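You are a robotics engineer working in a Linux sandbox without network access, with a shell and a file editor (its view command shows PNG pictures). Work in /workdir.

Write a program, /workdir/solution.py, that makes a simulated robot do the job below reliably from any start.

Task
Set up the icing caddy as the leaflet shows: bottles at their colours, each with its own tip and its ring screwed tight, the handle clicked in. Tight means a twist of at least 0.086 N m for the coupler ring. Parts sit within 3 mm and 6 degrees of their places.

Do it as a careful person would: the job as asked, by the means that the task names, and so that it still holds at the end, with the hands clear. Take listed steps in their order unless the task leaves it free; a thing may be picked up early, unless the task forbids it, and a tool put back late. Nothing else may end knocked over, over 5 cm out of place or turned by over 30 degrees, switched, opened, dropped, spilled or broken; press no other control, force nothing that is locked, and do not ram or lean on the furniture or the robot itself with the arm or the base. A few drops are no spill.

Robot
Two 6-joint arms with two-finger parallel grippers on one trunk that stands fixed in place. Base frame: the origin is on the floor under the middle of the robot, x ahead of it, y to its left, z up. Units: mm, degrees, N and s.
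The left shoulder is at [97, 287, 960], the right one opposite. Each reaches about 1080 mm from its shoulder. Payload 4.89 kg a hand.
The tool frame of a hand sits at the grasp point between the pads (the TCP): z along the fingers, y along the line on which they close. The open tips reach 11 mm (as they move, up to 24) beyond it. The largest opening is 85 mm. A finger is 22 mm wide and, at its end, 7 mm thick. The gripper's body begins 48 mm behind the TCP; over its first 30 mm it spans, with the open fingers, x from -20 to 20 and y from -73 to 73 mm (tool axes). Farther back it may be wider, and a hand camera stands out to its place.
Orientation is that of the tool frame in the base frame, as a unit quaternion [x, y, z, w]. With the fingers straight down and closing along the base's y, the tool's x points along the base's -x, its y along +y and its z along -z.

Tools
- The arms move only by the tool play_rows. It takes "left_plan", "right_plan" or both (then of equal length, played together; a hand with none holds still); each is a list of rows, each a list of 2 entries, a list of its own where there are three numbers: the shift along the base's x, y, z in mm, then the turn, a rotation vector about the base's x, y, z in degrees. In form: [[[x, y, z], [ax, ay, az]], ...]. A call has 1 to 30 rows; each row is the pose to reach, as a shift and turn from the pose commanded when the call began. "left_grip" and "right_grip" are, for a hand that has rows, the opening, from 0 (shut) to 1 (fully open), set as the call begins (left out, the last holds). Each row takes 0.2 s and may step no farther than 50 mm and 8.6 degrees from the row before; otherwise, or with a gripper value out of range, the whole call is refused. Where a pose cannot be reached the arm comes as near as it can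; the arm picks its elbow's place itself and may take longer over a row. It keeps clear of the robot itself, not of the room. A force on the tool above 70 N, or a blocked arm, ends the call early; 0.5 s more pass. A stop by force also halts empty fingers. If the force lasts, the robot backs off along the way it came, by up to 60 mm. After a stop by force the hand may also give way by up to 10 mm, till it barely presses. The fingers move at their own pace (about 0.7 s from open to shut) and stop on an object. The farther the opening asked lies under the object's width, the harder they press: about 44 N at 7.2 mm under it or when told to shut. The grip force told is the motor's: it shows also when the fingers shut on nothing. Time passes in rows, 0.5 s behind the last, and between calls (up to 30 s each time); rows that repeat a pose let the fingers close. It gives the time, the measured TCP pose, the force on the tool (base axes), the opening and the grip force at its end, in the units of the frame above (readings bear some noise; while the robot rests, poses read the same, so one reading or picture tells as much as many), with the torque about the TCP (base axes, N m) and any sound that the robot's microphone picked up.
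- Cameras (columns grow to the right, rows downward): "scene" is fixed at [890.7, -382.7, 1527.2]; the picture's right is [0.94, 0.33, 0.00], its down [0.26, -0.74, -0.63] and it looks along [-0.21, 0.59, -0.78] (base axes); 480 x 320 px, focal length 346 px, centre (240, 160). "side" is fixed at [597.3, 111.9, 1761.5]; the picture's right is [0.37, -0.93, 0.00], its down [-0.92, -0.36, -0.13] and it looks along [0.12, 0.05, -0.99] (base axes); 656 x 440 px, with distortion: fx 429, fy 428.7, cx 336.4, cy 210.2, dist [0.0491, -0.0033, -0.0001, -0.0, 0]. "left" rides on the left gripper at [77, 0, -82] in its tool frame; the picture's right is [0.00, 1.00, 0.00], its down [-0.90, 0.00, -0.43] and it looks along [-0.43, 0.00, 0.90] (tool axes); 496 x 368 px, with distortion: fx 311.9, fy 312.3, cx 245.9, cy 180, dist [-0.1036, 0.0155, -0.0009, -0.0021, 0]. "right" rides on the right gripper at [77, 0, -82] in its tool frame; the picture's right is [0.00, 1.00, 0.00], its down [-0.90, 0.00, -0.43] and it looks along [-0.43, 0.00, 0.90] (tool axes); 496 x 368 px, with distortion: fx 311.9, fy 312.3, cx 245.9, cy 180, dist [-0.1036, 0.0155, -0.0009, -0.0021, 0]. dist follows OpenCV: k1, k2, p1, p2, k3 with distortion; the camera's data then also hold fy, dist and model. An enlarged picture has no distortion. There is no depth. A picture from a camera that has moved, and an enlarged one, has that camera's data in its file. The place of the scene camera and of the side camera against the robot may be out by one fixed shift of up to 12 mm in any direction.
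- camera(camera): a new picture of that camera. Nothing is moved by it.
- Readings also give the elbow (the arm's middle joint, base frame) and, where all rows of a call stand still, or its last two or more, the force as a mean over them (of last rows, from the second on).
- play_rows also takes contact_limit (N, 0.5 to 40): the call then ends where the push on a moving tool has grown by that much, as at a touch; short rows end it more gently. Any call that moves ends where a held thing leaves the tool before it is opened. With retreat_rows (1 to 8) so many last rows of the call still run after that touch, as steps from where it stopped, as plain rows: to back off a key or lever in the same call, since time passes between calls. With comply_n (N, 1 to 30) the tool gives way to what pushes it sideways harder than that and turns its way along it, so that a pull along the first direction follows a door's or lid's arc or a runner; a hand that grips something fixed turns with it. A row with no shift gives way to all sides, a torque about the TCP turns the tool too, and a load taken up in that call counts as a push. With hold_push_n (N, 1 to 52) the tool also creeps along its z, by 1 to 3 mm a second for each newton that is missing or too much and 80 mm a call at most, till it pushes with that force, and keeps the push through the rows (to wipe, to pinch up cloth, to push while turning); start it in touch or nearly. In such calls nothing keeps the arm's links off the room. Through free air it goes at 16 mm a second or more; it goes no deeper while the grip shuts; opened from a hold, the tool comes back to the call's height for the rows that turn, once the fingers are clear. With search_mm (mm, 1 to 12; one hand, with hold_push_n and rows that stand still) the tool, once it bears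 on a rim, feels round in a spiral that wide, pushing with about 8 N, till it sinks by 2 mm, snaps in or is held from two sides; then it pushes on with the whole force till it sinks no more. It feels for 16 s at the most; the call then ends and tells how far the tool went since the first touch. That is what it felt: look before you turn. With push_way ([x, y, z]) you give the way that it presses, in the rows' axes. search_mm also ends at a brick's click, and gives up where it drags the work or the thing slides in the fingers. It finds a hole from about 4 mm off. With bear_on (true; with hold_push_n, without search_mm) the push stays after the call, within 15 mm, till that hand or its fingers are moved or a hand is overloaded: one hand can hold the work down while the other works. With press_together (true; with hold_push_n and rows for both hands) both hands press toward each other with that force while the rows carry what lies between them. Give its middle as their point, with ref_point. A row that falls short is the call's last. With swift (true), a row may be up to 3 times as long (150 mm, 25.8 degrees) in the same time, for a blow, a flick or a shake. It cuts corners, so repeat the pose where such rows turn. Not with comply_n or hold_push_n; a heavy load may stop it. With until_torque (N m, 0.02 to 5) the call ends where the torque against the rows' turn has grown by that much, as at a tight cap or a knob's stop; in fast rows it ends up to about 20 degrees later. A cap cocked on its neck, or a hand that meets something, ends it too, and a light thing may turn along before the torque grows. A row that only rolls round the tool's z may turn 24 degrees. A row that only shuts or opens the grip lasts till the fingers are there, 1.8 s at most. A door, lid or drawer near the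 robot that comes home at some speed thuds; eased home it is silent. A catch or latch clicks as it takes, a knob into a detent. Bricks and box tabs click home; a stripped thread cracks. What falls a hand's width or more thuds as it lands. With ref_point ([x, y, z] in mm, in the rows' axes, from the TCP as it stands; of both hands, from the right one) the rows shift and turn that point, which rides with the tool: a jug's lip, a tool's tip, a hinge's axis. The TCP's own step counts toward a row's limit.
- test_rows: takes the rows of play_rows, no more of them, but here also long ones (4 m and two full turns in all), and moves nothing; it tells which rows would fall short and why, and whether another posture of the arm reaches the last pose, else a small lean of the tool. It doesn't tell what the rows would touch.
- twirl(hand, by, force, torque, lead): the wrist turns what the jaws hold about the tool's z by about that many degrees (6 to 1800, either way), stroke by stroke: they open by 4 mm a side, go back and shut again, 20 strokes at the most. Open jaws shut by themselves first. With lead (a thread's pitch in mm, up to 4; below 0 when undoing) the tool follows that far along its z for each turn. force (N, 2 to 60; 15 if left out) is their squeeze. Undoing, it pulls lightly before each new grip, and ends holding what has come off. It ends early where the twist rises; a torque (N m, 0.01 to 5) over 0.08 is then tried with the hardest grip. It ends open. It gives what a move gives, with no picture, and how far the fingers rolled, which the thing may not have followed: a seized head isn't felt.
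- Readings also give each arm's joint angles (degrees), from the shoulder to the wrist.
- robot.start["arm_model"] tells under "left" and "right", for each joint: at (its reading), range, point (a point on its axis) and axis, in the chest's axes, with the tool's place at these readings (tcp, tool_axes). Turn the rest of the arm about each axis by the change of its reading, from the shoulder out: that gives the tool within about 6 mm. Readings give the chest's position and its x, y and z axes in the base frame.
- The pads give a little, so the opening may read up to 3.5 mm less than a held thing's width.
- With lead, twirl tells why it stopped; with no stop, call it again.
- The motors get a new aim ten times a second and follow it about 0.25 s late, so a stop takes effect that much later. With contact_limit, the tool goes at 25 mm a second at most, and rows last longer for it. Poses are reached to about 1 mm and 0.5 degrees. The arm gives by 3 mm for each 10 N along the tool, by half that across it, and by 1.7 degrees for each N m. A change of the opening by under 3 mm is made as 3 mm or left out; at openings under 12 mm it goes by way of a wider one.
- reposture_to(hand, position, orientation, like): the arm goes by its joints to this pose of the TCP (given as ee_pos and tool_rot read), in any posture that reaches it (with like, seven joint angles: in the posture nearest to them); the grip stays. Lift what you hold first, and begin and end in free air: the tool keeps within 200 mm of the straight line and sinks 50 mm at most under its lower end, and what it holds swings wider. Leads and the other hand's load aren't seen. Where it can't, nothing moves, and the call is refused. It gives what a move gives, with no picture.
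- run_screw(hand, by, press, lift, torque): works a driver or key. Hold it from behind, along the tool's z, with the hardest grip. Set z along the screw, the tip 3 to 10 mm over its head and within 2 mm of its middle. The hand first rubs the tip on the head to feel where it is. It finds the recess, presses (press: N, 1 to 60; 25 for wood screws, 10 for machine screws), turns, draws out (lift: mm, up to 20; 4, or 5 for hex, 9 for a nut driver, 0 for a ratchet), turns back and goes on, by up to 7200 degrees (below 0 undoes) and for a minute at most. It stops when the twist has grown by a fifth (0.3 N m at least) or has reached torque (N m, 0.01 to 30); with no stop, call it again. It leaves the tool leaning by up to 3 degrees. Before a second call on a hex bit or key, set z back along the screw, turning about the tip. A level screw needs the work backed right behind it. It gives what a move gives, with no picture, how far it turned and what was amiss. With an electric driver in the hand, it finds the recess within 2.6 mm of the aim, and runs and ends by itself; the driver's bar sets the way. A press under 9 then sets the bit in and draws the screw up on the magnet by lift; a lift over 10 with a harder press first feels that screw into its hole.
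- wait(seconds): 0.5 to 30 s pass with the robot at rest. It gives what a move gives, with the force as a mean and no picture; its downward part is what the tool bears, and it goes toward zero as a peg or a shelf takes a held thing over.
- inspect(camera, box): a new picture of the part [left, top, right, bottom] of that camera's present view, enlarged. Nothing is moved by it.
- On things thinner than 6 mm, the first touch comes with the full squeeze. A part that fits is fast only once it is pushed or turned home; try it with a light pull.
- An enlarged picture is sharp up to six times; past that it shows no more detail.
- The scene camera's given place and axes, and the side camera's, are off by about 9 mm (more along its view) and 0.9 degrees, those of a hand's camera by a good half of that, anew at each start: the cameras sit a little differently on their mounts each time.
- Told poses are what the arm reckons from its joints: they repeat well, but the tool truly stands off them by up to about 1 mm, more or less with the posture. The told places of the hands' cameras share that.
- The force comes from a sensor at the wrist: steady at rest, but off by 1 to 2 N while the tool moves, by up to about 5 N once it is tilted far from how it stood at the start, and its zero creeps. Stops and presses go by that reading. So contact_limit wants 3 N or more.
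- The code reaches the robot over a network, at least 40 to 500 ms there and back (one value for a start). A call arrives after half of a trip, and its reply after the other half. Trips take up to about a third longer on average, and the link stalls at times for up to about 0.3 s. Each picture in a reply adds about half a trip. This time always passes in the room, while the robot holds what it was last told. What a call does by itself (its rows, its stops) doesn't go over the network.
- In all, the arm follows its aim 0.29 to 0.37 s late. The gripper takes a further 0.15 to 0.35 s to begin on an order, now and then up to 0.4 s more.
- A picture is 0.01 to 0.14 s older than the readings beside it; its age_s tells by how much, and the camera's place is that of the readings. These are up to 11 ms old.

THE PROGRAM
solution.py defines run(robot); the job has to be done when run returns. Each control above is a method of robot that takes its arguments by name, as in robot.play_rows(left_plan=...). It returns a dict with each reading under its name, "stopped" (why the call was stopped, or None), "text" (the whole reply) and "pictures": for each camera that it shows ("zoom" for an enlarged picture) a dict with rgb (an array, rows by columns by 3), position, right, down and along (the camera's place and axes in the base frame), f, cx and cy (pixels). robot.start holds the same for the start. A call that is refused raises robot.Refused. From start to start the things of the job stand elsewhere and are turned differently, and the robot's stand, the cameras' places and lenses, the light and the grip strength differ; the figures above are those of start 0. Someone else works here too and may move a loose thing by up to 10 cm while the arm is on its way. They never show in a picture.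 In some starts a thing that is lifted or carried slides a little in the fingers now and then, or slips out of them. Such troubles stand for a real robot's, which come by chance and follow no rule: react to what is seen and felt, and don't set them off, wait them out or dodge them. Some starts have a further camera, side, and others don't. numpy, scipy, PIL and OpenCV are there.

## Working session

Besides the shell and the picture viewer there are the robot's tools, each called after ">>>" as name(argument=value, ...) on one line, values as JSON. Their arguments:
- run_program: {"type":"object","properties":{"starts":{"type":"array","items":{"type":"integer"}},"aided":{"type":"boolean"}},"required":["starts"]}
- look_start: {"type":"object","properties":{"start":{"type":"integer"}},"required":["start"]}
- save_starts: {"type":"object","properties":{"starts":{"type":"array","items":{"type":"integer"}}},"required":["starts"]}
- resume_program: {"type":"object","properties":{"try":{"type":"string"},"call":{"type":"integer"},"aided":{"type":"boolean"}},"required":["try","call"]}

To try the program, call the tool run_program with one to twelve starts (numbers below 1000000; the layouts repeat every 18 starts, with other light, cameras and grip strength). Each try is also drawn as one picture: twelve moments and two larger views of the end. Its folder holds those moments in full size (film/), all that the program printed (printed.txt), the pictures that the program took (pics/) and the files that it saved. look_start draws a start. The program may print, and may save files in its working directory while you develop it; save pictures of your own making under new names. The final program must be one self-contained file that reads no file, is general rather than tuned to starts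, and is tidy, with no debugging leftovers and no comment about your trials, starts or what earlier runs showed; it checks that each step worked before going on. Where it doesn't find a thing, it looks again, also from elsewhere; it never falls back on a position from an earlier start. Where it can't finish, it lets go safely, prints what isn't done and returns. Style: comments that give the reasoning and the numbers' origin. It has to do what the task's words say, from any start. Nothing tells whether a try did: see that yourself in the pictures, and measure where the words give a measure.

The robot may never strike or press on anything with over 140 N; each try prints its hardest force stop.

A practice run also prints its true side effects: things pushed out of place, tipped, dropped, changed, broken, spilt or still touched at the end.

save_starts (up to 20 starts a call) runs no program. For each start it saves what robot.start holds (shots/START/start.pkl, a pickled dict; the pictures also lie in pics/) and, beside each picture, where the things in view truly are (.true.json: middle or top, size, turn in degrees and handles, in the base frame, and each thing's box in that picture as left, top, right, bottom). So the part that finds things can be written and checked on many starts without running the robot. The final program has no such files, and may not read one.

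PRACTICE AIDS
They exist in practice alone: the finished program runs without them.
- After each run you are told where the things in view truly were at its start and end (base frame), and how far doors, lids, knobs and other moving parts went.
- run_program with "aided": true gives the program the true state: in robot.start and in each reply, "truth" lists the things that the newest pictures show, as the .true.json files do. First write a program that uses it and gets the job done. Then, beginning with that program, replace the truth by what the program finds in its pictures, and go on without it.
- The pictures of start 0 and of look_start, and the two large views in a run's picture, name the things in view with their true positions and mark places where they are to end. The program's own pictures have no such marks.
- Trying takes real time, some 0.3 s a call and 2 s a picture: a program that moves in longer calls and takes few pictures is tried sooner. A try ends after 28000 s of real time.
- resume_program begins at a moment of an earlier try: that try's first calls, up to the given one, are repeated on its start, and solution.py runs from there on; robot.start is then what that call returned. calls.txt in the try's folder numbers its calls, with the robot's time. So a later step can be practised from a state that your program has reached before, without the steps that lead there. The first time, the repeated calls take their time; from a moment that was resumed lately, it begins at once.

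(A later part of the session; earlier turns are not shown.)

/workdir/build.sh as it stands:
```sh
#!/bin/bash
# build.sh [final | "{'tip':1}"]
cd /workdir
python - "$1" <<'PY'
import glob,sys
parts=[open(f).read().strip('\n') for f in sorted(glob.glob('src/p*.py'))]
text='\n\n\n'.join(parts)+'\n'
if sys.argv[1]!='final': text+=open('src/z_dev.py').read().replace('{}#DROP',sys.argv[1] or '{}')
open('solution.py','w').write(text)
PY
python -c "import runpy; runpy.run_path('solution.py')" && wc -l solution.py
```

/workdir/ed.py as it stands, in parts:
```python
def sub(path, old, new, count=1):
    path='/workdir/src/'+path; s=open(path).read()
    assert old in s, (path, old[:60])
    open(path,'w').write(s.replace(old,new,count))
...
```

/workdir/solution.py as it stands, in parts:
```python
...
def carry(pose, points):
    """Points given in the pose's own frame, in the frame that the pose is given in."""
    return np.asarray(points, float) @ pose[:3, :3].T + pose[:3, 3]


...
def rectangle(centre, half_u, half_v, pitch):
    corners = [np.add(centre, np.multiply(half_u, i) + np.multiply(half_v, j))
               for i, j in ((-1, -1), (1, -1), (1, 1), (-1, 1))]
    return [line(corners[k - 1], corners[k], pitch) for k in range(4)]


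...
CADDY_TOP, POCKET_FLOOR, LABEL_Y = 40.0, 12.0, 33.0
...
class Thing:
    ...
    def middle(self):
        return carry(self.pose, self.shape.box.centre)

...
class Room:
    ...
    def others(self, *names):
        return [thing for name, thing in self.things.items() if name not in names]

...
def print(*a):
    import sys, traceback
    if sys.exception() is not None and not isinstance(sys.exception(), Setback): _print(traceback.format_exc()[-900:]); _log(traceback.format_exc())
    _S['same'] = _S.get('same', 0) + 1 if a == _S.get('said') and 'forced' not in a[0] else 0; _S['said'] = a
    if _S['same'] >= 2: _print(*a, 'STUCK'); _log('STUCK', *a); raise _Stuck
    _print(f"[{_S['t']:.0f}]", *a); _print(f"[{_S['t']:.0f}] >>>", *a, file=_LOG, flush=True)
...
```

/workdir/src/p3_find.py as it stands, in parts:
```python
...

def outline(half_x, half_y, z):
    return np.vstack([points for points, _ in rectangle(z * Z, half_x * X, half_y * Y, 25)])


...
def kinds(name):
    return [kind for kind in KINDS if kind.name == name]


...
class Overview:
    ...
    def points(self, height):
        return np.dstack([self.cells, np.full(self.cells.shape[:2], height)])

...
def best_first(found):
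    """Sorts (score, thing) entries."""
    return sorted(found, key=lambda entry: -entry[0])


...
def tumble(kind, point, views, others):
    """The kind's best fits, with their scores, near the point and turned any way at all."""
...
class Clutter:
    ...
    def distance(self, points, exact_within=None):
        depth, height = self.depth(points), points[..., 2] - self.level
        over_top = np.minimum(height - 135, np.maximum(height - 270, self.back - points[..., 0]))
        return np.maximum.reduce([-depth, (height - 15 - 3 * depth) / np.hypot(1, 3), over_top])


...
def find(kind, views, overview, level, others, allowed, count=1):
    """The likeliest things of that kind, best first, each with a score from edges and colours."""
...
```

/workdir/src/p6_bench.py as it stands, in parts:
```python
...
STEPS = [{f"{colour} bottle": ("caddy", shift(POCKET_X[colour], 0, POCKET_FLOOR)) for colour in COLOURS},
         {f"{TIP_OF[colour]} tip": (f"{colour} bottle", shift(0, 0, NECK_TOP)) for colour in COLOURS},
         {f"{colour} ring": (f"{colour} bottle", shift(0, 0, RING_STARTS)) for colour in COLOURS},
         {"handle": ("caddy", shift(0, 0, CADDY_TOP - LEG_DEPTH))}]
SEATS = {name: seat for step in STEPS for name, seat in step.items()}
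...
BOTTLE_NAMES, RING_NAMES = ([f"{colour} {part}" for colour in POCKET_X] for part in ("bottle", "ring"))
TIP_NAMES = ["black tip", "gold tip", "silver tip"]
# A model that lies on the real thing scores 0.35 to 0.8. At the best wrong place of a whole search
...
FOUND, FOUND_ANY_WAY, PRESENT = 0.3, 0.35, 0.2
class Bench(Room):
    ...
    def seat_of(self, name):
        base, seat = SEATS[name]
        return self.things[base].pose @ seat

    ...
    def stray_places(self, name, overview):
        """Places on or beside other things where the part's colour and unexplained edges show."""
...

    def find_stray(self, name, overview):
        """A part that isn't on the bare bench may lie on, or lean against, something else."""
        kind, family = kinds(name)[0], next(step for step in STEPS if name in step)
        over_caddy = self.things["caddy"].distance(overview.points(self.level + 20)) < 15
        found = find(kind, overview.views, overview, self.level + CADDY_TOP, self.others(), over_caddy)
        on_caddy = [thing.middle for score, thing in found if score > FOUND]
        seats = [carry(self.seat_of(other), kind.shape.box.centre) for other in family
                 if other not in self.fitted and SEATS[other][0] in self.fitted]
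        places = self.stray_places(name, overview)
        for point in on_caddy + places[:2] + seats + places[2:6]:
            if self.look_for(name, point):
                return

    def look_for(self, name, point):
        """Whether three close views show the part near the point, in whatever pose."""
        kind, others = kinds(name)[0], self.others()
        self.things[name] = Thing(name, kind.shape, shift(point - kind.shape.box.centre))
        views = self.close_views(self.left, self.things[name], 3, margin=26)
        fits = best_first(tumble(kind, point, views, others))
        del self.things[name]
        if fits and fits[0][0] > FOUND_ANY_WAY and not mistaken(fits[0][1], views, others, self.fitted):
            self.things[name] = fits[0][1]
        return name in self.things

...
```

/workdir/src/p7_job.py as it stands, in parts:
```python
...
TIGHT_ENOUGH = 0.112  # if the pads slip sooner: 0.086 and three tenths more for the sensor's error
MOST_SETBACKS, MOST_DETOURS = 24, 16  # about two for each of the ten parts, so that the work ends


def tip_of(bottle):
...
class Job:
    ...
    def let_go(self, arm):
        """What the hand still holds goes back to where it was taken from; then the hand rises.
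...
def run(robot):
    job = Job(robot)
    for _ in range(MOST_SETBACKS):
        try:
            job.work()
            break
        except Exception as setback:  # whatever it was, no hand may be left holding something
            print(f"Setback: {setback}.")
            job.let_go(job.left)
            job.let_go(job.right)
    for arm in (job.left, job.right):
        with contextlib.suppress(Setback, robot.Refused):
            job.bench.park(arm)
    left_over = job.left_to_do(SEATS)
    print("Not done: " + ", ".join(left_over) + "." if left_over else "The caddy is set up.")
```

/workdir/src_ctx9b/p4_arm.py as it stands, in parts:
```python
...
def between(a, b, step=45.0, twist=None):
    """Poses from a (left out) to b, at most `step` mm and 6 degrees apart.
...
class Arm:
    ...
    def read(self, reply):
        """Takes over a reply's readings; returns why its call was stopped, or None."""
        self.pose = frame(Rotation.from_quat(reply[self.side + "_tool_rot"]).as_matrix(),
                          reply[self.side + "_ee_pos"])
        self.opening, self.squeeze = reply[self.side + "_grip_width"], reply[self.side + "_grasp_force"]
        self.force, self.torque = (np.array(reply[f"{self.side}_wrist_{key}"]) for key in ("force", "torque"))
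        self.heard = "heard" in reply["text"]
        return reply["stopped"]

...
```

```bash
cd /workdir && python - <<'E'
from ed import *
sub('p3_find.py','''def outline(half_x, half_y, z):
    return np.vstack([points for points, _ in rectangle(z * Z, half_x * X, half_y * Y, 25)])''','''def outline(half_x, half_y, z, pitch=25):
    return np.vstack([points for points, _ in rectangle(z * Z, half_x * X, half_y * Y, pitch)])''')
between('p6_bench.py','    def find_stray(self, name, overview):','    def look_for(','''    def find_stray(self, name, overview):
        """A part that isn't on the bare bench may lie on, against or behind something else."""
        kind, family = kinds(name)[0], next(step for step in STEPS if name in step)
        caddy = self.things["caddy"]
        over_caddy = caddy.distance(overview.points(self.level + 20)) < 15
        found = find(kind, overview.views, overview, self.level + CADDY_TOP, self.others(), over_caddy)
        on_caddy = [thing.middle for score, thing in found if score > FOUND]
        seats = [carry(self.seat_of(other), kind.shape.box.centre) for other in family
                 if other not in self.fitted and SEATS[other][0] in self.fitted]
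        places = self.stray_places(name, overview)
        # Behind the caddy and at its ends, a strip 40 mm wide is hidden in most of the wide views.
        behind = [point for point in carry(caddy.pose, outline(154, 66, 12, pitch=33))
                  if point[0] > caddy.middle[0] - 20]
        for point in on_caddy + places[:2] + seats + places[2:6] + behind:
            if self.look_for(name, point):
                return

''')
sub('p4_arm.py','''        self.heard = "heard" in reply["text"]
''','''        self.heard, self.time = "heard" in reply["text"], reply["time_s"]
''')
sub('p7_job.py','''so that the work ends
''','''so that the work ends
MOST_SECONDS = 7200  # the search for a lost part is slow; without setbacks the job takes a sixth of this
''')
sub('p7_job.py','''            job.let_go(job.right)
''','''            job.let_go(job.right)
        if job.left.time > MOST_SECONDS:
            break
''')
E
./build.sh final; awk 'length>110' solution.py; sed -n 300,325p src/p2_view.py; python - <<'E'
from dev import *
print(outline(154,66,12,33).round())
k=kinds('silver tip')[0]
try: print(best_first(tumble(k,np.array([900,200,750.]),[],[]))[:1])
except Exception as e: print(repr(e))
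E
```

```text
2169 solution.py

def fit(thing, views, ways, others=(), reach=3.0):
    """The thing moved, in the given ways, until its edges lie on the pictures' edges.

    Edges are sought within `reach` mm, then ever nearer.
    """
    for within in np.geomspace(reach, 0.6, 7) if views else ():
        step = solve_robustly(np.vstack([edge_equations(thing, view, ways, [], others, within)
                                         for view in views]))
        thing = thing.at(nudge(thing.pose, ways, step, thing.middle))
    return thing


def fit_held_part(held, view):
    """Between flat pads a part can only slide along them and swing about their line.

    A single picture tells little along its line of sight, so each further freedom is believed only
    if it makes the outline fit clearly better.
    """
    y, views, sags = view.tool[:3, 1], [view], np.arange(-12, 18.1)
    down, across = unit(y * y[2] - Z), np.cross(y, unit(held.middle - view.pose[:3, 3]))
    sag = sags[np.argmax(matches(held, views, (), sags[:, None] * down, slack=0.6) - 0.003 * abs(sags))]
    sagged = fit(held.at(shift(sag * down) @ held.pose), views, [(False, down)], reach=1.5)
    options = [(0, held), (0.04, sagged), (0.14, fit(sagged, views, [(False, across), (True, y)]))]
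    return max(options, key=lambda option: match(option[1], views) - option[0])[1]

[[-154.   40.   12.]
 [-154.   13.   12.]
 [-154.  -13.   12.]
 [-154.  -40.   12.]
 [-123.  -66.   12.]
 [ -92.  -66.   12.]
 [ -62.  -66.   12.]
 [ -31.  -66.   12.]
 [   0.  -66.   12.]
 [  31.  -66.   12.]
 [  62.  -66.   12.]
 [  92.  -66.   12.]
 [ 123.  -66.   12.]
 [ 154.  -40.   12.]
 [ 154.  -13.   12.]
 [ 154.   13.   12.]
 [ 154.   40.   12.]
 [ 123.   66.   12.]
 [  92.   66.   12.]
 [  62.   66.   12.]
 [  31.   66.   12.]
 [   0.   66.   12.]
 [ -31.   66.   12.]
 [ -62.   66.   12.]
 [ -92.   66.   12.]
 [-123.   66.   12.]]
[(np.float64(0.0), <dev.Thing object at 0x7f6da1d6d2b0>)]
```

```bash
cd /workdir && ./build.sh "{'wall':'silver tip','short':1}"
```

```text
2397 solution.py
```

>>> run_program(starts=[500,502,503,493], aided=true)

```text
start 500: the program ran to its end; ended at 2576 s after 799 calls; force stops 0; side effects: none; picture: runs/047_start500/film.png
truly, at the start (base frame, mm): pink icing bottle middle [748.0, 376.0, 785.0], turned -147.0 degrees; silver icing tip middle [757.0, -77.0, 757.0], turned 9.0 degrees; green icing bottle middle [671.0, 295.0, 785.0], turned 117.0 degrees; gold icing tip middle [815.0, -162.0, 757.0], turned -180.0 degrees; blue icing bottle middle [835.0, 383.0, 785.0], turned -54.0 degrees; black icing tip middle [914.0, 92.0, 757.0], turned -141.0 degrees; coupler ring middle [681.0, 92.0, 748.0], turned -62.0 degrees; coupler ring middle [654.0, -80.0, 748.0], turned 91.0 degrees; coupler ring middle [671.0, 19.0, 748.0], turned 128.0 degrees; caddy handle middle [835.0, 487.0, 819.0], turned -4.0 degrees; glass storage jar middle [419.0, 661.0, 1030.0], turned 9.0 degrees; golden syrup bottle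 middle [278.0, 633.0, 1031.0], turned -1.0 degrees; handle rest middle [835.0, 488.0, 757.0], turned -94.0 degrees; icing caddy middle [836.0, 200.0, 760.0], turned -90.0 degrees
truly, at the end (base frame, mm): pink icing bottle middle [856.0, 265.0, 797.0], turned -180.0 degrees; silver icing tip middle [911.0, 185.0, 757.0], turned 52.0 degrees; green icing bottle middle [857.0, 199.0, 797.0], turned 0.0 degrees; gold icing tip middle [857.0, 199.0, 851.0], turned -164.0 degrees; blue icing bottle middle [857.0, 134.0, 797.0], turned -90.0 degrees; black icing tip middle [857.0, 135.0, 851.0], turned -156.0 degrees; coupler ring middle [681.0, 92.0, 748.0], turned -62.0 degrees; coupler ring middle [654.0, -80.0, 748.0], turned 91.0 degrees; coupler ring middle [671.0, 19.0, 748.0], turned 128.0 degrees; caddy handle middle [835.0, 487.0, 819.0], turned -4.0 degrees; icing caddy middle [857.0, 200.0, 760.0], turned -90.0 degrees; handle rest middle [835.0, 488.0, 757.0], turned -94.0 degrees; leaflet middle [1116.0, 279.0, 873.0], turned -89.0 degrees; nozzle stand middle [856.0, -25.0, 751.0], turned -90.0 degrees
[326] Setback: forced drop.
[1185] Setback: the silver tip isn't in sight.
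[1854] Setback: the silver tip isn't in sight.
Setback: the silver tip isn't in sight. STUCK

start 502: the program ran to its end; ended at 2453 s after 772 calls; force stops 0; side effects: none; picture: runs/047_start502/film.png
truly, at the start (base frame, mm): pink icing bottle middle [808.0, 437.0, 785.0], turned -37.0 degrees; silver icing tip middle [846.0, 19.0, 757.0], turned -43.0 degrees; green icing bottle middle [741.0, 273.0, 785.0], turned -148.0 degrees; gold icing tip middle [827.0, -45.0, 757.0], turned 169.0 degrees; blue icing bottle middle [931.0, 426.0, 785.0], turned -50.0 degrees; black icing tip middle [756.0, 112.0, 757.0], turned -80.0 degrees; coupler ring middle [837.0, 77.0, 748.0], turned -117.0 degrees; coupler ring middle [719.0, 60.0, 748.0], turned -113.0 degrees; coupler ring middle [768.0, -16.0, 748.0], turned 25.0 degrees; caddy handle middle [914.0, 529.0, 819.0], turned -4.0 degrees; second golden syrup bottle flip lid middle [328.0, 682.0, 1119.0], turned to -0.0 degrees (shut 0.0, open 150.0); golden syrup bottle middle [328.0, 683.0, 1031.0], turned -1.0 degrees; lid middle [469.0, 711.0, 1115.0], turned 9.0 degrees; glass storage jar middle [469.0, 711.0, 1030.0], turned 9.0 degrees
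truly, at the end (base frame, mm): pink icing bottle middle [907.0, 315.0, 797.0], turned -88.0 degrees; silver icing tip middle [961.0, 198.0, 757.0], turned -23.0 degrees; green icing bottle middle [909.0, 250.0, 797.0], turned 91.0 degrees; gold icing tip middle [909.0, 250.0, 851.0], turned 171.0 degrees; blue icing bottle middle [909.0, 184.0, 797.0], turned -89.0 degrees; black icing tip middle [909.0, 185.0, 851.0], turned -96.0 degrees; coupler ring middle [837.0, 77.0, 748.0], turned -117.0 degrees; coupler ring middle [719.0, 60.0, 748.0], turned -113.0 degrees; coupler ring middle [768.0, -16.0, 748.0], turned 25.0 degrees; caddy handle middle [914.0, 529.0, 819.0], turned -4.0 degrees; icing caddy middle [908.0, 250.0, 760.0], turned -89.0 degrees; handle rest middle [914.0, 529.0, 757.0], turned -94.0 degrees; leaflet middle [1131.0, 259.0, 873.0], turned -86.0 degrees; nozzle stand middle [906.0, 25.0, 751.0], turned -90.0 degrees
truly, parts that move: second golden syrup bottle flip lid turns from 0 (shut) to 150 (open) degrees: -0 at the start, -0 to -0 on the way, -0 at the end
[336] Setback: forced drop.
[1147] Setback: the silver tip isn't in sight.
[1798] Setback: the silver tip isn't in sight.
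Setback: the silver tip isn't in sight. STUCK

start 503: the program ran to its end; ended at 3674 s after 1051 calls; force stops 0; side effects: none; picture: runs/047_start503/film.png
truly, at the start (base frame, mm): pink icing bottle middle [693.0, 478.0, 785.0], turned -83.0 degrees; silver icing tip middle [980.0, 50.0, 757.0], turned -171.0 degrees; green icing bottle middle [675.0, 399.0, 785.0], turned -17.0 degrees; gold icing tip middle [828.0, -42.0, 757.0], turned 170.0 degrees; blue icing bottle middle [928.0, 489.0, 785.0], turned -177.0 degrees; black icing tip middle [903.0, 91.0, 747.0], turned 130.0 degrees; coupler ring middle [656.0, 232.0, 748.0], turned -13.0 degrees; coupler ring middle [672.0, 131.0, 748.0], turned -57.0 degrees; coupler ring middle [682.0, 46.0, 748.0], turned 108.0 degrees; caddy handle middle [830.0, 570.0, 819.0], turned 1.0 degrees; glass storage jar middle [419.0, 761.0, 1030.0], turned 9.0 degrees; lid middle [419.0, 761.0, 1115.0], turned 9.0 degrees; golden syrup bottle middle [278.0, 733.0, 1031.0], turned -1.0 degrees; second golden syrup bottle flip lid middle [278.0, 732.0, 1119.0], turned to -0.0 degrees (shut 0.0, open 150.0); pink tape roll middle [706.0, -566.0, 752.0], turned -90.0 degrees; tape spool middle [808.0, -428.0, 825.0], turned 156.0 degrees
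truly, at the end (base frame, mm): pink icing bottle middle [837.0, 387.0, 797.0], turned -180.0 degrees; silver icing tip middle [827.0, 463.0, 757.0], turned -171.0 degrees; green icing bottle middle [836.0, 322.0, 797.0], turned 90.0 degrees; gold icing tip middle [836.0, 322.0, 851.0], turned -143.0 degrees; blue icing bottle middle [836.0, 255.0, 797.0], turned 90.0 degrees; black icing tip middle [835.0, 255.0, 851.0], turned 30.0 degrees; coupler ring middle [656.0, 232.0, 748.0], turned -13.0 degrees; coupler ring middle [672.0, 131.0, 748.0], turned -57.0 degrees; coupler ring middle [682.0, 46.0, 748.0], turned 108.0 degrees; caddy handle middle [830.0, 570.0, 819.0], turned 1.0 degrees; handle rest middle [830.0, 570.0, 757.0], turned -89.0 degrees; icing caddy middle [836.0, 322.0, 760.0], turned -90.0 degrees; leaflet middle [1101.0, 356.0, 873.0], turned -90.0 degrees; nozzle stand middle [856.0, 75.0, 751.0], turned -90.0 degrees
truly, parts that move: second golden syrup bottle flip lid turns from 0 (shut) to 150 (open) degrees: -0 at the start, -0 to -0 on the way, -0 at the end
[351] Setback: forced drop.
[2145] Setback: the silver tip isn't in sight.
[2910] Setback: the silver tip isn't in sight.
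Setback: the silver tip isn't in sight. STUCK

start 493: the program ran to its end; ended at 978 s after 362 calls; force stops 0; side effects: none; picture: runs/047_start493/film.png
truly, at the start (base frame, mm): pink icing bottle middle [877.0, 382.0, 785.0], turned -85.0 degrees; silver icing tip middle [957.0, -34.0, 767.0], turned -121.0 degrees; green icing bottle middle [736.0, 383.0, 785.0], turned 140.0 degrees; gold icing tip middle [773.0, -109.0, 757.0], turned -5.0 degrees; blue icing bottle middle [991.0, 266.0, 785.0], turned -141.0 degrees; black icing tip middle [866.0, -2.0, 757.0], turned 20.0 degrees; coupler ring middle [744.0, 124.0, 748.0], turned 50.0 degrees; coupler ring middle [753.0, 59.0, 748.0], turned -69.0 degrees; coupler ring middle [718.0, -43.0, 748.0], turned -30.0 degrees; caddy handle middle [849.0, 479.0, 819.0], turned -2.0 degrees; lid middle [469.0, 661.0, 1115.0], turned 9.0 degrees; glass storage jar middle [469.0, 661.0, 1030.0], turned 9.0 degrees
truly, at the end (base frame, mm): pink icing bottle middle [885.0, 259.0, 797.0], turned -179.0 degrees; silver icing tip middle [884.0, 258.0, 851.0], turned -93.0 degrees; green icing bottle middle [885.0, 194.0, 797.0], turned 91.0 degrees; gold icing tip middle [885.0, 194.0, 851.0], turned -4.0 degrees; blue icing bottle middle [887.0, 127.0, 797.0], turned -179.0 degrees; black icing tip middle [887.0, 127.0, 851.0], turned -27.0 degrees; coupler ring middle [744.0, 124.0, 748.0], turned 50.0 degrees; coupler ring middle [753.0, 59.0, 748.0], turned -69.0 degrees; coupler ring middle [718.0, -43.0, 748.0], turned -30.0 degrees; caddy handle middle [849.0, 479.0, 819.0], turned -2.0 degrees; lid middle [469.0, 661.0, 1115.0], turned 9.0 degrees; glass storage jar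 middle [469.0, 661.0, 1030.0], turned 9.0 degrees
[355] Setback: forced drop.
[978] Not done: blue ring, pink ring, green ring, handle.
```

```bash
cd /workdir && ls && cat build.sh && wc -l src/*.py && cp -r src src_ctx10 && ls runs | tail -20
```

```text
build.sh
data
dev.py
dm.py
dv.py
ed.py
lib0.py
log.txt
marg.py
mkclose.py
mv.py
pics
runs
shots
slips.py
sol_023.py
sol_038.py
sol_039.py
sol_042.py
solution.py
src
src_ctx3
src_ctx4
src_ctx5
src_ctx6
src_ctx7
src_ctx8
src_ctx8b
src_ctx9
src_ctx9b
st.py
start0
t_433.py
t_433b.py
t_433c.py
t_506.py
t_any.py
t_any2.py
t_behind.py
t_cal.py
t_cases.py
t_close.py
t_clut.py
t_col.py
t_cradle.py
t_far.py
t_find.py
t_find2.py
t_foot.py
t_fore.py
t_fore2.py
t_h0.py
t_h1.py
t_h2.py
t_h3.py
t_h4.py
t_h5.py
t_h6.py
t_hand.py
t_hcases.py
t_ident.py
t_ident2.py
t_ident3.py
t_ident4.py
t_ident5.py
t_ident6.py
t_ident7.py
t_kin.py
t_lean.py
t_lean2.py
t_lean3.py
t_m.py
t_mem.py
t_plan.py
t_refit.py
t_refit2.py
t_reg.py
t_rest.py
t_rest2.py
t_seat.py
t_show.py
t_slide.py
t_stand.py
t_stray.py
t_stuck.py
t_stuck2.py
t_sv.py
t_tune1.py
t_tune2.py
t_tune3.py
t_tune4.py
t_vis.py
t_wide.py
t_x.py
tips.py
tools_montage.py
tune.py
v
#!/bin/bash
# build.sh [final | "{'tip':1}"]
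cd /workdir
python - "$1" <<'PY'
import glob,sys
parts=[open(f).read().strip('\n') for f in sorted(glob.glob('src/p*.py'))]
text='\n\n\n'.join(parts)+'\n'
if sys.argv[1]!='final': text+=open('src/z_dev.py').read().replace('{}#DROP',sys.argv[1] or '{}')
open('solution.py','w').write(text)
PY
python -c "import runpy; runpy.run_path('solution.py')" && wc -l solution.py
   300 src/p1_shapes.py
   384 src/p2_view.py
   269 src/p3_find.py
   164 src/p4_arm.py
   321 src/p5_plan.py
   347 src/p6_bench.py
   384 src/p7_job.py
   228 src/z_dev.py
  2397 total
044_start491
044_start492
044_start493
044_start494
044_start495
044_start496
045_start497
045_start498
045_start499
045_start500
045_start501
046_start497
046_start498
046_start500
046_start502
046_start503
047_start493
047_start500
047_start502
047_start503
```

```bash
cd /workdir && cat src/p7_job.py
```

```text
# ---------------------------------------------------------------------------------------------
# The job
# ---------------------------------------------------------------------------------------------

# How each shape goes in: from how high (mm), with what touch (N), and how high it may stay (mm).
# A ring near its thread may have caught it, and would take the bottle along if it were lifted again.
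ENTRIES = {BOTTLE: (33, 8, 6), RING: (46, 4, 10), HANDLE: (26, 6, 8),
           **{shape: (15, 4, 3) for shape in TIPS.values()}}
TIGHT = 0.16  # N m: about twice the 0.086 that the task asks, and half of what turns the loose caddy
TIGHT_ENOUGH = 0.112  # if the pads slip sooner: 0.086 and three tenths more for the sensor's error
MOST_SETBACKS, MOST_DETOURS = 24, 16  # about two for each of the ten parts, so that the work ends
MOST_SECONDS = 7200  # the search for a lost part is slow; without setbacks the job takes a sixth of this


def tip_of(bottle):
    return TIP_OF[bottle.split()[0]] + " tip"


class Job:
    """The steps of the work, and what is done so far."""

    def __init__(self, robot):
        self.left, self.right = Arm(robot, "left"), Arm(robot, "right")
        self.bench = Bench(self.left, self.right)
        self.tight = set()  # the rings that are screwed down
        self.detours = self.slides = 0
        self.transfer = None  # the pick and place that is under way

    # Taking and putting

    def take_hold(self, transfer):
        """Looks at the thing once more from just above, as it may have been moved, and grips it.

        Returns the thing as it was seen, and the tool's pose that was aimed at.
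        """
        arm, bench, grasp, name = transfer.arm, self.bench, transfer.grasp, transfer.thing.name
        bench.travel(arm, shift(0, 0, HOVER) @ transfer.tool, grasp.opening)
        thing = bench.refit(arm, name)
        tool = thing.pose @ inverse(transfer.thing.pose) @ transfer.tool
        self.come_down(arm, tool, name)
        self.close_on(arm, thing, grasp.width)
        return thing, tool

    def take(self, transfer):
        """Grips the thing and lifts it."""
        arm, (thing, tool) = transfer.arm, self.take_hold(transfer)
        # Closing centres and squares the thing between the pads.
        short = (inverse(arm.pose) @ tool)[:3, 3] * (1, 0, 1)
        arm.load, self.transfer = thing.at(shift(short) @ inverse(transfer.grasp.pose)), transfer
        transfer.origin = arm.held.pose
        del self.bench.things[thing.name]
        arm.go([shift(0, 0, HOVER) @ arm.pose], step=12)
        self.check_hold(arm)

    def come_down(self, arm, tool, name):
        """Straight down round the thing, feeling for 5 N; the force reads up to 2 N off in motion.

        A touch behind the wrist's sensor isn't felt, but it leaves the hand short of its aim.
        """
        arm.go([shift(0, 0, HOVER - 10) @ tool], within=0.8)
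        touched = arm.feel(tool, 5)
        if arm.pose[2, 3] - tool[2, 3] > (2.5 if touched else 5):
            arm.barred.append(tool)
            raise Setback(f"the {arm.side} arm met something on its way to the {name}")
        if touched:
            arm.go([shift(0, 0, 1.5) @ arm.pose])  # off the bench again
        else:
            arm.go([tool], within=0.6)

    def close_on(self, arm, thing, width):
        """5 mm under the width gives some 25 N; the handle, pushed by friction alone, gets all."""
        arm.grip(0 if thing.shape is HANDLE else width - 5.5)
        if not -4 < arm.opening - width < 2.5 or arm.squeeze < 5:  # the pads give by up to 3.5 mm
            raise Setback(f"the fingers didn't close on the {thing.name}")

    def check_hold(self, arm):
        """Emptied fingers go on to the opening that was asked, and there they stop squeezing."""
        if arm.squeeze < 5 or arm.opening < 5:
            raise Setback(f"the {arm.load.name} slipped out of the fingers")

    def measure_load(self, arm):
        """Looks how the load lies in the fingers now.

        A degree of the handle's roll takes its legs' ends 2.4 mm aside, so the one in sight is enlarged.
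        """
        self.check_hold(arm)
        held = arm.held
        view = arm.picture(held, margin=15)
        if held.shape is HANDLE:
            end = max(carry(held.pose, np.outer((-LEG_X, LEG_X), X)), key=arm.pose[:3, 0].dot)
            held = fit_held_handle(held, view, arm.picture(Thing("end", SPOT, shift(end)), margin=40))
        else:
            held = fit_held_part(held, view)
        arm.load = held.at(inverse(arm.pose) @ held.pose)

    def aim(self, arm, goal, base):
        """The goal and the load's pose in the hand, both brought up to date from just above it."""
        bench = self.bench
        # From 70 mm higher, the handle's leg is seen against plain bench, clear of the wooden edges.
        height = HOVER + 70 * (arm.load.shape is HANDLE)
        bench.travel(arm, shift(0, 0, height) @ goal @ inverse(arm.load.pose))
        self.measure_load(arm)
        if base is None:
            return goal
        before = bench.things[base].pose
        if base == "caddy" or base != "rest" and bench.in_sight(arm, "caddy"):
            bench.refit(arm, "caddy", SWIVEL + RISE)
        if base != "caddy":
            bench.refit(arm, base)
        if arm.load.shape is RING:  # once the ring is on, a missing tip can't be added
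            bench.refit(arm, tip_of(base))
        return bench.things[base].pose @ inverse(before) @ goal

    def lower(self, arm, goal, entry, newtons):
        """Lowers the load, finely aimed from `entry` mm up, till it bears; returns how high it stayed."""
        tool = goal @ inverse(arm.load.pose)
        arm.go([shift(0, 0, HOVER - 10) @ tool], step=20)
        self.transfer.weight = arm.force[2]
        if not arm.feel(shift(0, 0, entry) @ tool, 8):
            arm.go([shift(0, 0, entry) @ tool], within=0.4)
            arm.feel(shift(0, 0, -6) @ tool, newtons, step=1.5)
        self.check_hold(arm)
        return arm.pose[2, 3] - tool[2, 3]

    def insert(self, arm, goal, base, entry, newtons, slack):
        """Lowers the load into its place. After each miss it looks again, then also tries aside."""
        aside = 3.5 if arm.load.shape is HANDLE else 1.5  # the legs' ends are far from the fingers
        for offset in aside * np.array([0 * X, 0 * X, X, -X, Y, -Y]):
            goal = self.aim(arm, goal, base)
            if self.lower(arm, shift(offset) @ goal, entry, newtons) < slack:
                return goal
            self.measure_load(arm)  # a load that has sagged on the way down bears early, too
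            if arm.held.pose[2, 3] - goal[2, 3] < slack:
                return goal
            arm.go([shift(0, 0, 20) @ arm.pose], step=8)
        raise Setback(f"the {arm.load.name} didn't go into its place")

    def withdraw(self, arm, grasp):
        arm.grip(release_opening(grasp))
        arm.go([shift(0, 0, HOVER) @ arm.pose], step=12)

    def release(self, arm, pose):
        thing, arm.load = arm.load.at(pose), None
        self.bench.things[thing.name] = thing
        self.withdraw(arm, self.transfer.grasp)

    def set_down(self, arm, goal):
        """Leaves the load on the bench, or the handle in its rest, whose holes alone tell where that is."""
        if arm.load.shape is HANDLE:
            holes = self.bench.things["rest"].pose @ shift(0, 0, REST_FLOOR)
            goal = holes if holes[:3, 0] @ goal[:3, 0] > 0 else holes @ turn(Z, 180)
            goal = self.insert(arm, goal, "rest", 36, 6, 5)
        else:
            self.lower(arm, self.aim(arm, goal, None), 20, 4)
        self.release(arm, goal)

    def seat(self, arm, goal):
        """Puts the load into its place, lets go and looks whether it has stayed there."""
        name, shape = arm.load.name, arm.load.shape
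        goal = self.insert(arm, goal, SEATS[name][0], *ENTRIES[shape])
        if shape is HANDLE:
            self.click_in(arm)
        self.bench.fitted.add(name)
        self.release(arm, goal)
        if self.bench.in_sight(arm, "caddy"):
            self.bench.refit(arm, "caddy")
        self.bench.refit(arm, name)

    def click_in(self, arm):
        """Pushes the handle home, tries it with a light pull and leaves it without strain.

        Push fits take up to 45 N, so the push ends at the click or at 55 N.
        """
        unloaded = self.transfer.weight
        for _ in range(2):
            for _ in range(20):  # the arm gives by 0.3 to 0.6 mm a newton, so a step adds 4 to 8 N
                if arm.nudge(shift(0, 0, -2.5)) or arm.heard or arm.force[2] - unloaded > 55:
                    break
            depth = arm.pose[2, 3]
            # 4 N lift a loose handle, but not the caddy with its bottles (10 N).
            while arm.force[2] - unloaded > -4 and arm.pose[2, 3] < depth + 8:
                arm.nudge(shift(0, 0, np.clip(0.25 * (arm.force[2] - unloaded + 5), 0.8, 5)))
            if arm.force[2] - unloaded <= -4:
                arm.nudge(shift(0, 0, -2))
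                return
        raise Setback("the handle didn't click in")

    # Screwing a ring on

    def screw(self, name):
        """Turns the ring down its thread, stroke by stroke, until it is tight."""
        arm, bench, bottle = self.left, self.bench, SEATS[name][0]
        before = bench.things[name]
        tool = bench.mid_stroke(arm, before, [name, bottle, tip_of(bottle)])
        bench.travel(arm, shift(0, 0, HOVER) @ tool, STROKE_OPENING)
        bench.refit(arm, "caddy", SWIVEL + RISE)
        ring = bench.refit(arm, name)
        tool, axis = shift(ring.middle - before.middle) @ tool, ring.pose[:3, 3]
        self.come_down(arm, tool, name)
        for stroke in range(11):  # the thread is two turns long, which is eight strokes
            arm.go(self.arc(arm, tool, axis, STROKE / 2, 5.5), within=0.6)
            self.close_on(arm, ring, RING_WIDTH)
            idle, start = arm.torque[2], arm.pose
            # The stop takes 0.35 s to act, so the rows get short before the ring can be home.
            stopped = arm.play(self.arc(arm, tool, axis, -STROKE / 2, 5 if stroke < 7 else 2, THREAD_PITCH),
                               until_torque=0.06)
            twist = self.tighten(arm, axis, idle) if stopped else 0.0
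            sunk = shift(0, 0, THREAD_PITCH * rotation_vector(arm.pose @ inverse(start))[2] / 360)
            tool, bench.things[name] = sunk @ tool, ring.at(sunk @ bench.things[name].pose)
            arm.grip(STROKE_OPENING)
            if twist > TIGHT_ENOUGH:
                break
        arm.go(self.arc(arm, tool, axis, 0, 5.5))
        arm.go([shift(0, 0, HOVER) @ arm.pose], step=12)
        # A ring that is cocked on its thread gets stiff too, but it stays high on the neck.
        home = bench.refit(arm, bottle).pose @ shift(0, 0, RING_HOME)
        bench.things[name] = ring.at(shift(0, 0, bench.things[name].pose[2, 3] - home[2, 3]) @ home)
        high = bench.refit(arm, name, RISE).pose[2, 3] - home[2, 3]
        if twist <= TIGHT_ENOUGH or high > THREAD_PITCH:
            raise Setback(f"the {name} didn't screw down")
        self.tight.add(name)
        print(f"The ring on the {bottle} is tight, at {twist:.2f} N m.")

    def arc(self, arm, tool, axis, to, step, lead=0.0):
        """Poses round the upright axis, from the arm's present turn against `tool` to another."""
        now = rotation_vector(arm.pose @ inverse(tool))[2]
        return [shift(0, 0, lead * (angle - now) / 360) @ turn(Z, angle, axis) @ tool
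                for angle in np.linspace(now, to, int(abs(to - now) / step) + 2)[1:]]

    def tighten(self, arm, axis, idle):
        """Goes on in small steps till the standing twist is enough, eases off and returns that twist."""
        for _ in range(15):
            if arm.torque[2] - idle >= TIGHT:
                break
            arm.nudge(turn(Z, -1.5, axis))
        twist = arm.torque[2] - idle
        for _ in range(4):  # the arm and the pads are wound up, and would jerk as the fingers open
            arm.nudge(turn(Z, 1, axis))
        return twist

    # Choosing how

    def ways_in(self, thing, goal):
        """The way straight into the part's place, if any. A hand that leans far sees little of that."""
        transfers = self.bench.plans(self.left, thing, [goal])
        for transfer in transfers:
            transfer.cost += 60 * (angle_between((transfer.goal @ transfer.grasp.pose)[:3, 2], -Z) > 51)
        return transfers

    def stances_for(self, thing):
        """The poses in which a detour may leave the part."""
        stances = headings(np.eye(4), 30, 90 if thing.shape is BOTTLE else 1)
        if thing.tilt > 30:
            stances += headings(LYING[thing.shape], 45)
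        if thing.tilt > 30 and thing.shape in TIPS.values():
            # Set on its rim at 20 degrees, half of what topples it, a tip rights itself.
            stances += headings(resting(thing.shape, turn(Y, 20)), 45)
        return stances

    def detours_for(self, thing, goal):
        """First legs to a free spot, each at the cost of the whole way from there to the goal.

        A part that can't be turned into any stance is moved as it is, and left to settle.
        """
        bench = self.bench
        spots = bench.free_spots(3, 0 * X, 0.05) + bench.free_spots(1, thing.middle, 0.4)
        for stances in self.stances_for(thing), headings(resting(thing.shape, thing.pose), 90):
            stops = [shift(spot) @ stance for spot in spots for stance in stances]
            transfers = bench.plans(self.left, thing, stops) + bench.plans(self.right, thing, stops)
            if transfers:
                break
        for transfer in transfers:
            onward = self.ways_in(thing.at(transfer.goal), goal)
            # With no way in yet, its top should face the robot, where the hand can lean over it.
            transfer.cost += onward[0].cost if onward else 200 + angle_between(transfer.goal[:3, 2], -X) / 5
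            transfer.cost += (10 + 5 * (transfer.arm is self.right)
                              + np.linalg.norm(transfer.goal[:3, 3] - thing.middle) / 100)
        return transfers

    def make_room(self, thing):
        """Slides the caddy, by its middlemost bottle, off a part that has fallen against it.

        20 mm let a finger in, and two such slides keep the caddy within 50 mm of its place.
        """
        arm, bench, caddy = self.left, self.bench, self.bench.things["caddy"]
        gap, loose = caddy.distance(thing.points).min(), bench.others("caddy", *bench.fitted)
        ways = [way for way in circle(0 * Z, 20, 8)[0] if caddy.distance(thing.points - way).min() > gap + 10
                and all(caddy.distance(other.points - way).min() > 1 for other in loose)]
        holds = [transfer for name in ("green bottle", "blue bottle", "pink bottle") if name in bench.fitted
                 for transfer in bench.plans(arm, bench.things[name], [bench.things[name].pose])]
        if gap > 20 or not ways or not holds or self.slides == 2:
            raise Setback(f"no hand can get at the {thing.name}")
        way = max(ways, key=lambda way: caddy.distance(thing.points - way).min())
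        self.slides += 1
        self.take_hold(holds[0])
        arm.feel(shift(way) @ arm.pose, 20, step=2)  # twice the caddy's weight
        arm.nudge(shift(-0.1 * way))  # the bottle comes off its pocket's wall again
        self.withdraw(arm, holds[0].grasp)
        bench.survey()

    def bring(self, names):
        """Brings one of the parts to its place, or nearer to it.

        A way that costs under 25 has room all round and is taken at once; over 35, it is so tight or
        so far out that it pays to set the part down elsewhere first.
        """
        bench = self.bench
        goals = {name: bench.seat_of(name) for name in names if name in bench.things}
        if not goals:
            raise Setback(f"the {names[0]} isn't in sight")
        direct = []
        for name, goal in goals.items():
            direct += self.ways_in(bench.things[name], goal)
            if direct and direct[-1].cost < 25:
                break
        options = list(direct)
        if min([transfer.cost for transfer in direct], default=np.inf) > 35 and self.detours < MOST_DETOURS:
            for name, goal in goals.items():
                options += self.detours_for(bench.things[name], goal) if name != "handle" else []
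        if not options:
            self.make_room(bench.things[name])
            return
        transfer = min(options, key=lambda transfer: transfer.cost)
        if not transfer.arm.eye.calibrated:
            bench.calibrate_right()
        self.take(transfer)
        if transfer in direct:
            self.seat(transfer.arm, transfer.goal)
        else:
            self.detours += 1
            self.set_down(transfer.arm, transfer.goal)
            bench.survey()

    def left_to_do(self, names):
        return [name for name in names
                if name not in self.bench.fitted or name in RING_NAMES and name not in self.tight]

    def work(self):
        """Always goes on with the leaflet's first step that isn't complete."""
        self.bench.survey()
        while names := next(filter(None, map(self.left_to_do, STEPS)), None):
            placed = [name for name in names if name in self.bench.fitted]
            if placed:
                self.screw(placed[0])
            else:
                self.bring(names)

    def let_go(self, arm):
        """What the hand still holds goes back to where it was taken from; then the hand rises.

        Each stage is tried, whatever became of the one before.
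        """
            if arm.load:
                self.check_hold(arm)
                self.set_down(arm, self.transfer.origin)
            if arm.load:  # with no way back, it is lowered onto whatever is under it
                self.check_hold(arm)
                arm.feel(shift(0, 0, self.bench.level - arm.pose[2, 3]) @ arm.pose, 5)
        arm.load = None
            if arm.squeeze > 3 or arm.opening < 10:
                arm.grip(arm.opening + 10)
            self.bench.rise(arm)


def run(robot):
    job = Job(robot)
    for _ in range(MOST_SETBACKS):
        try:
            job.work()
            break
        except Exception as setback:  # whatever it was, no hand may be left holding something
            print(f"Setback: {setback}.")
            job.let_go(job.left)
            job.let_go(job.right)
        if job.left.time > MOST_SECONDS:
            break
    for arm in (job.left, job.right):
        with contextlib.suppress(Setback, robot.Refused):
            job.bench.park(arm)
    left_over = job.left_to_do(SEATS)
    print("Not done: " + ", ".join(left_over) + "." if left_over else "The caddy is set up.")
```

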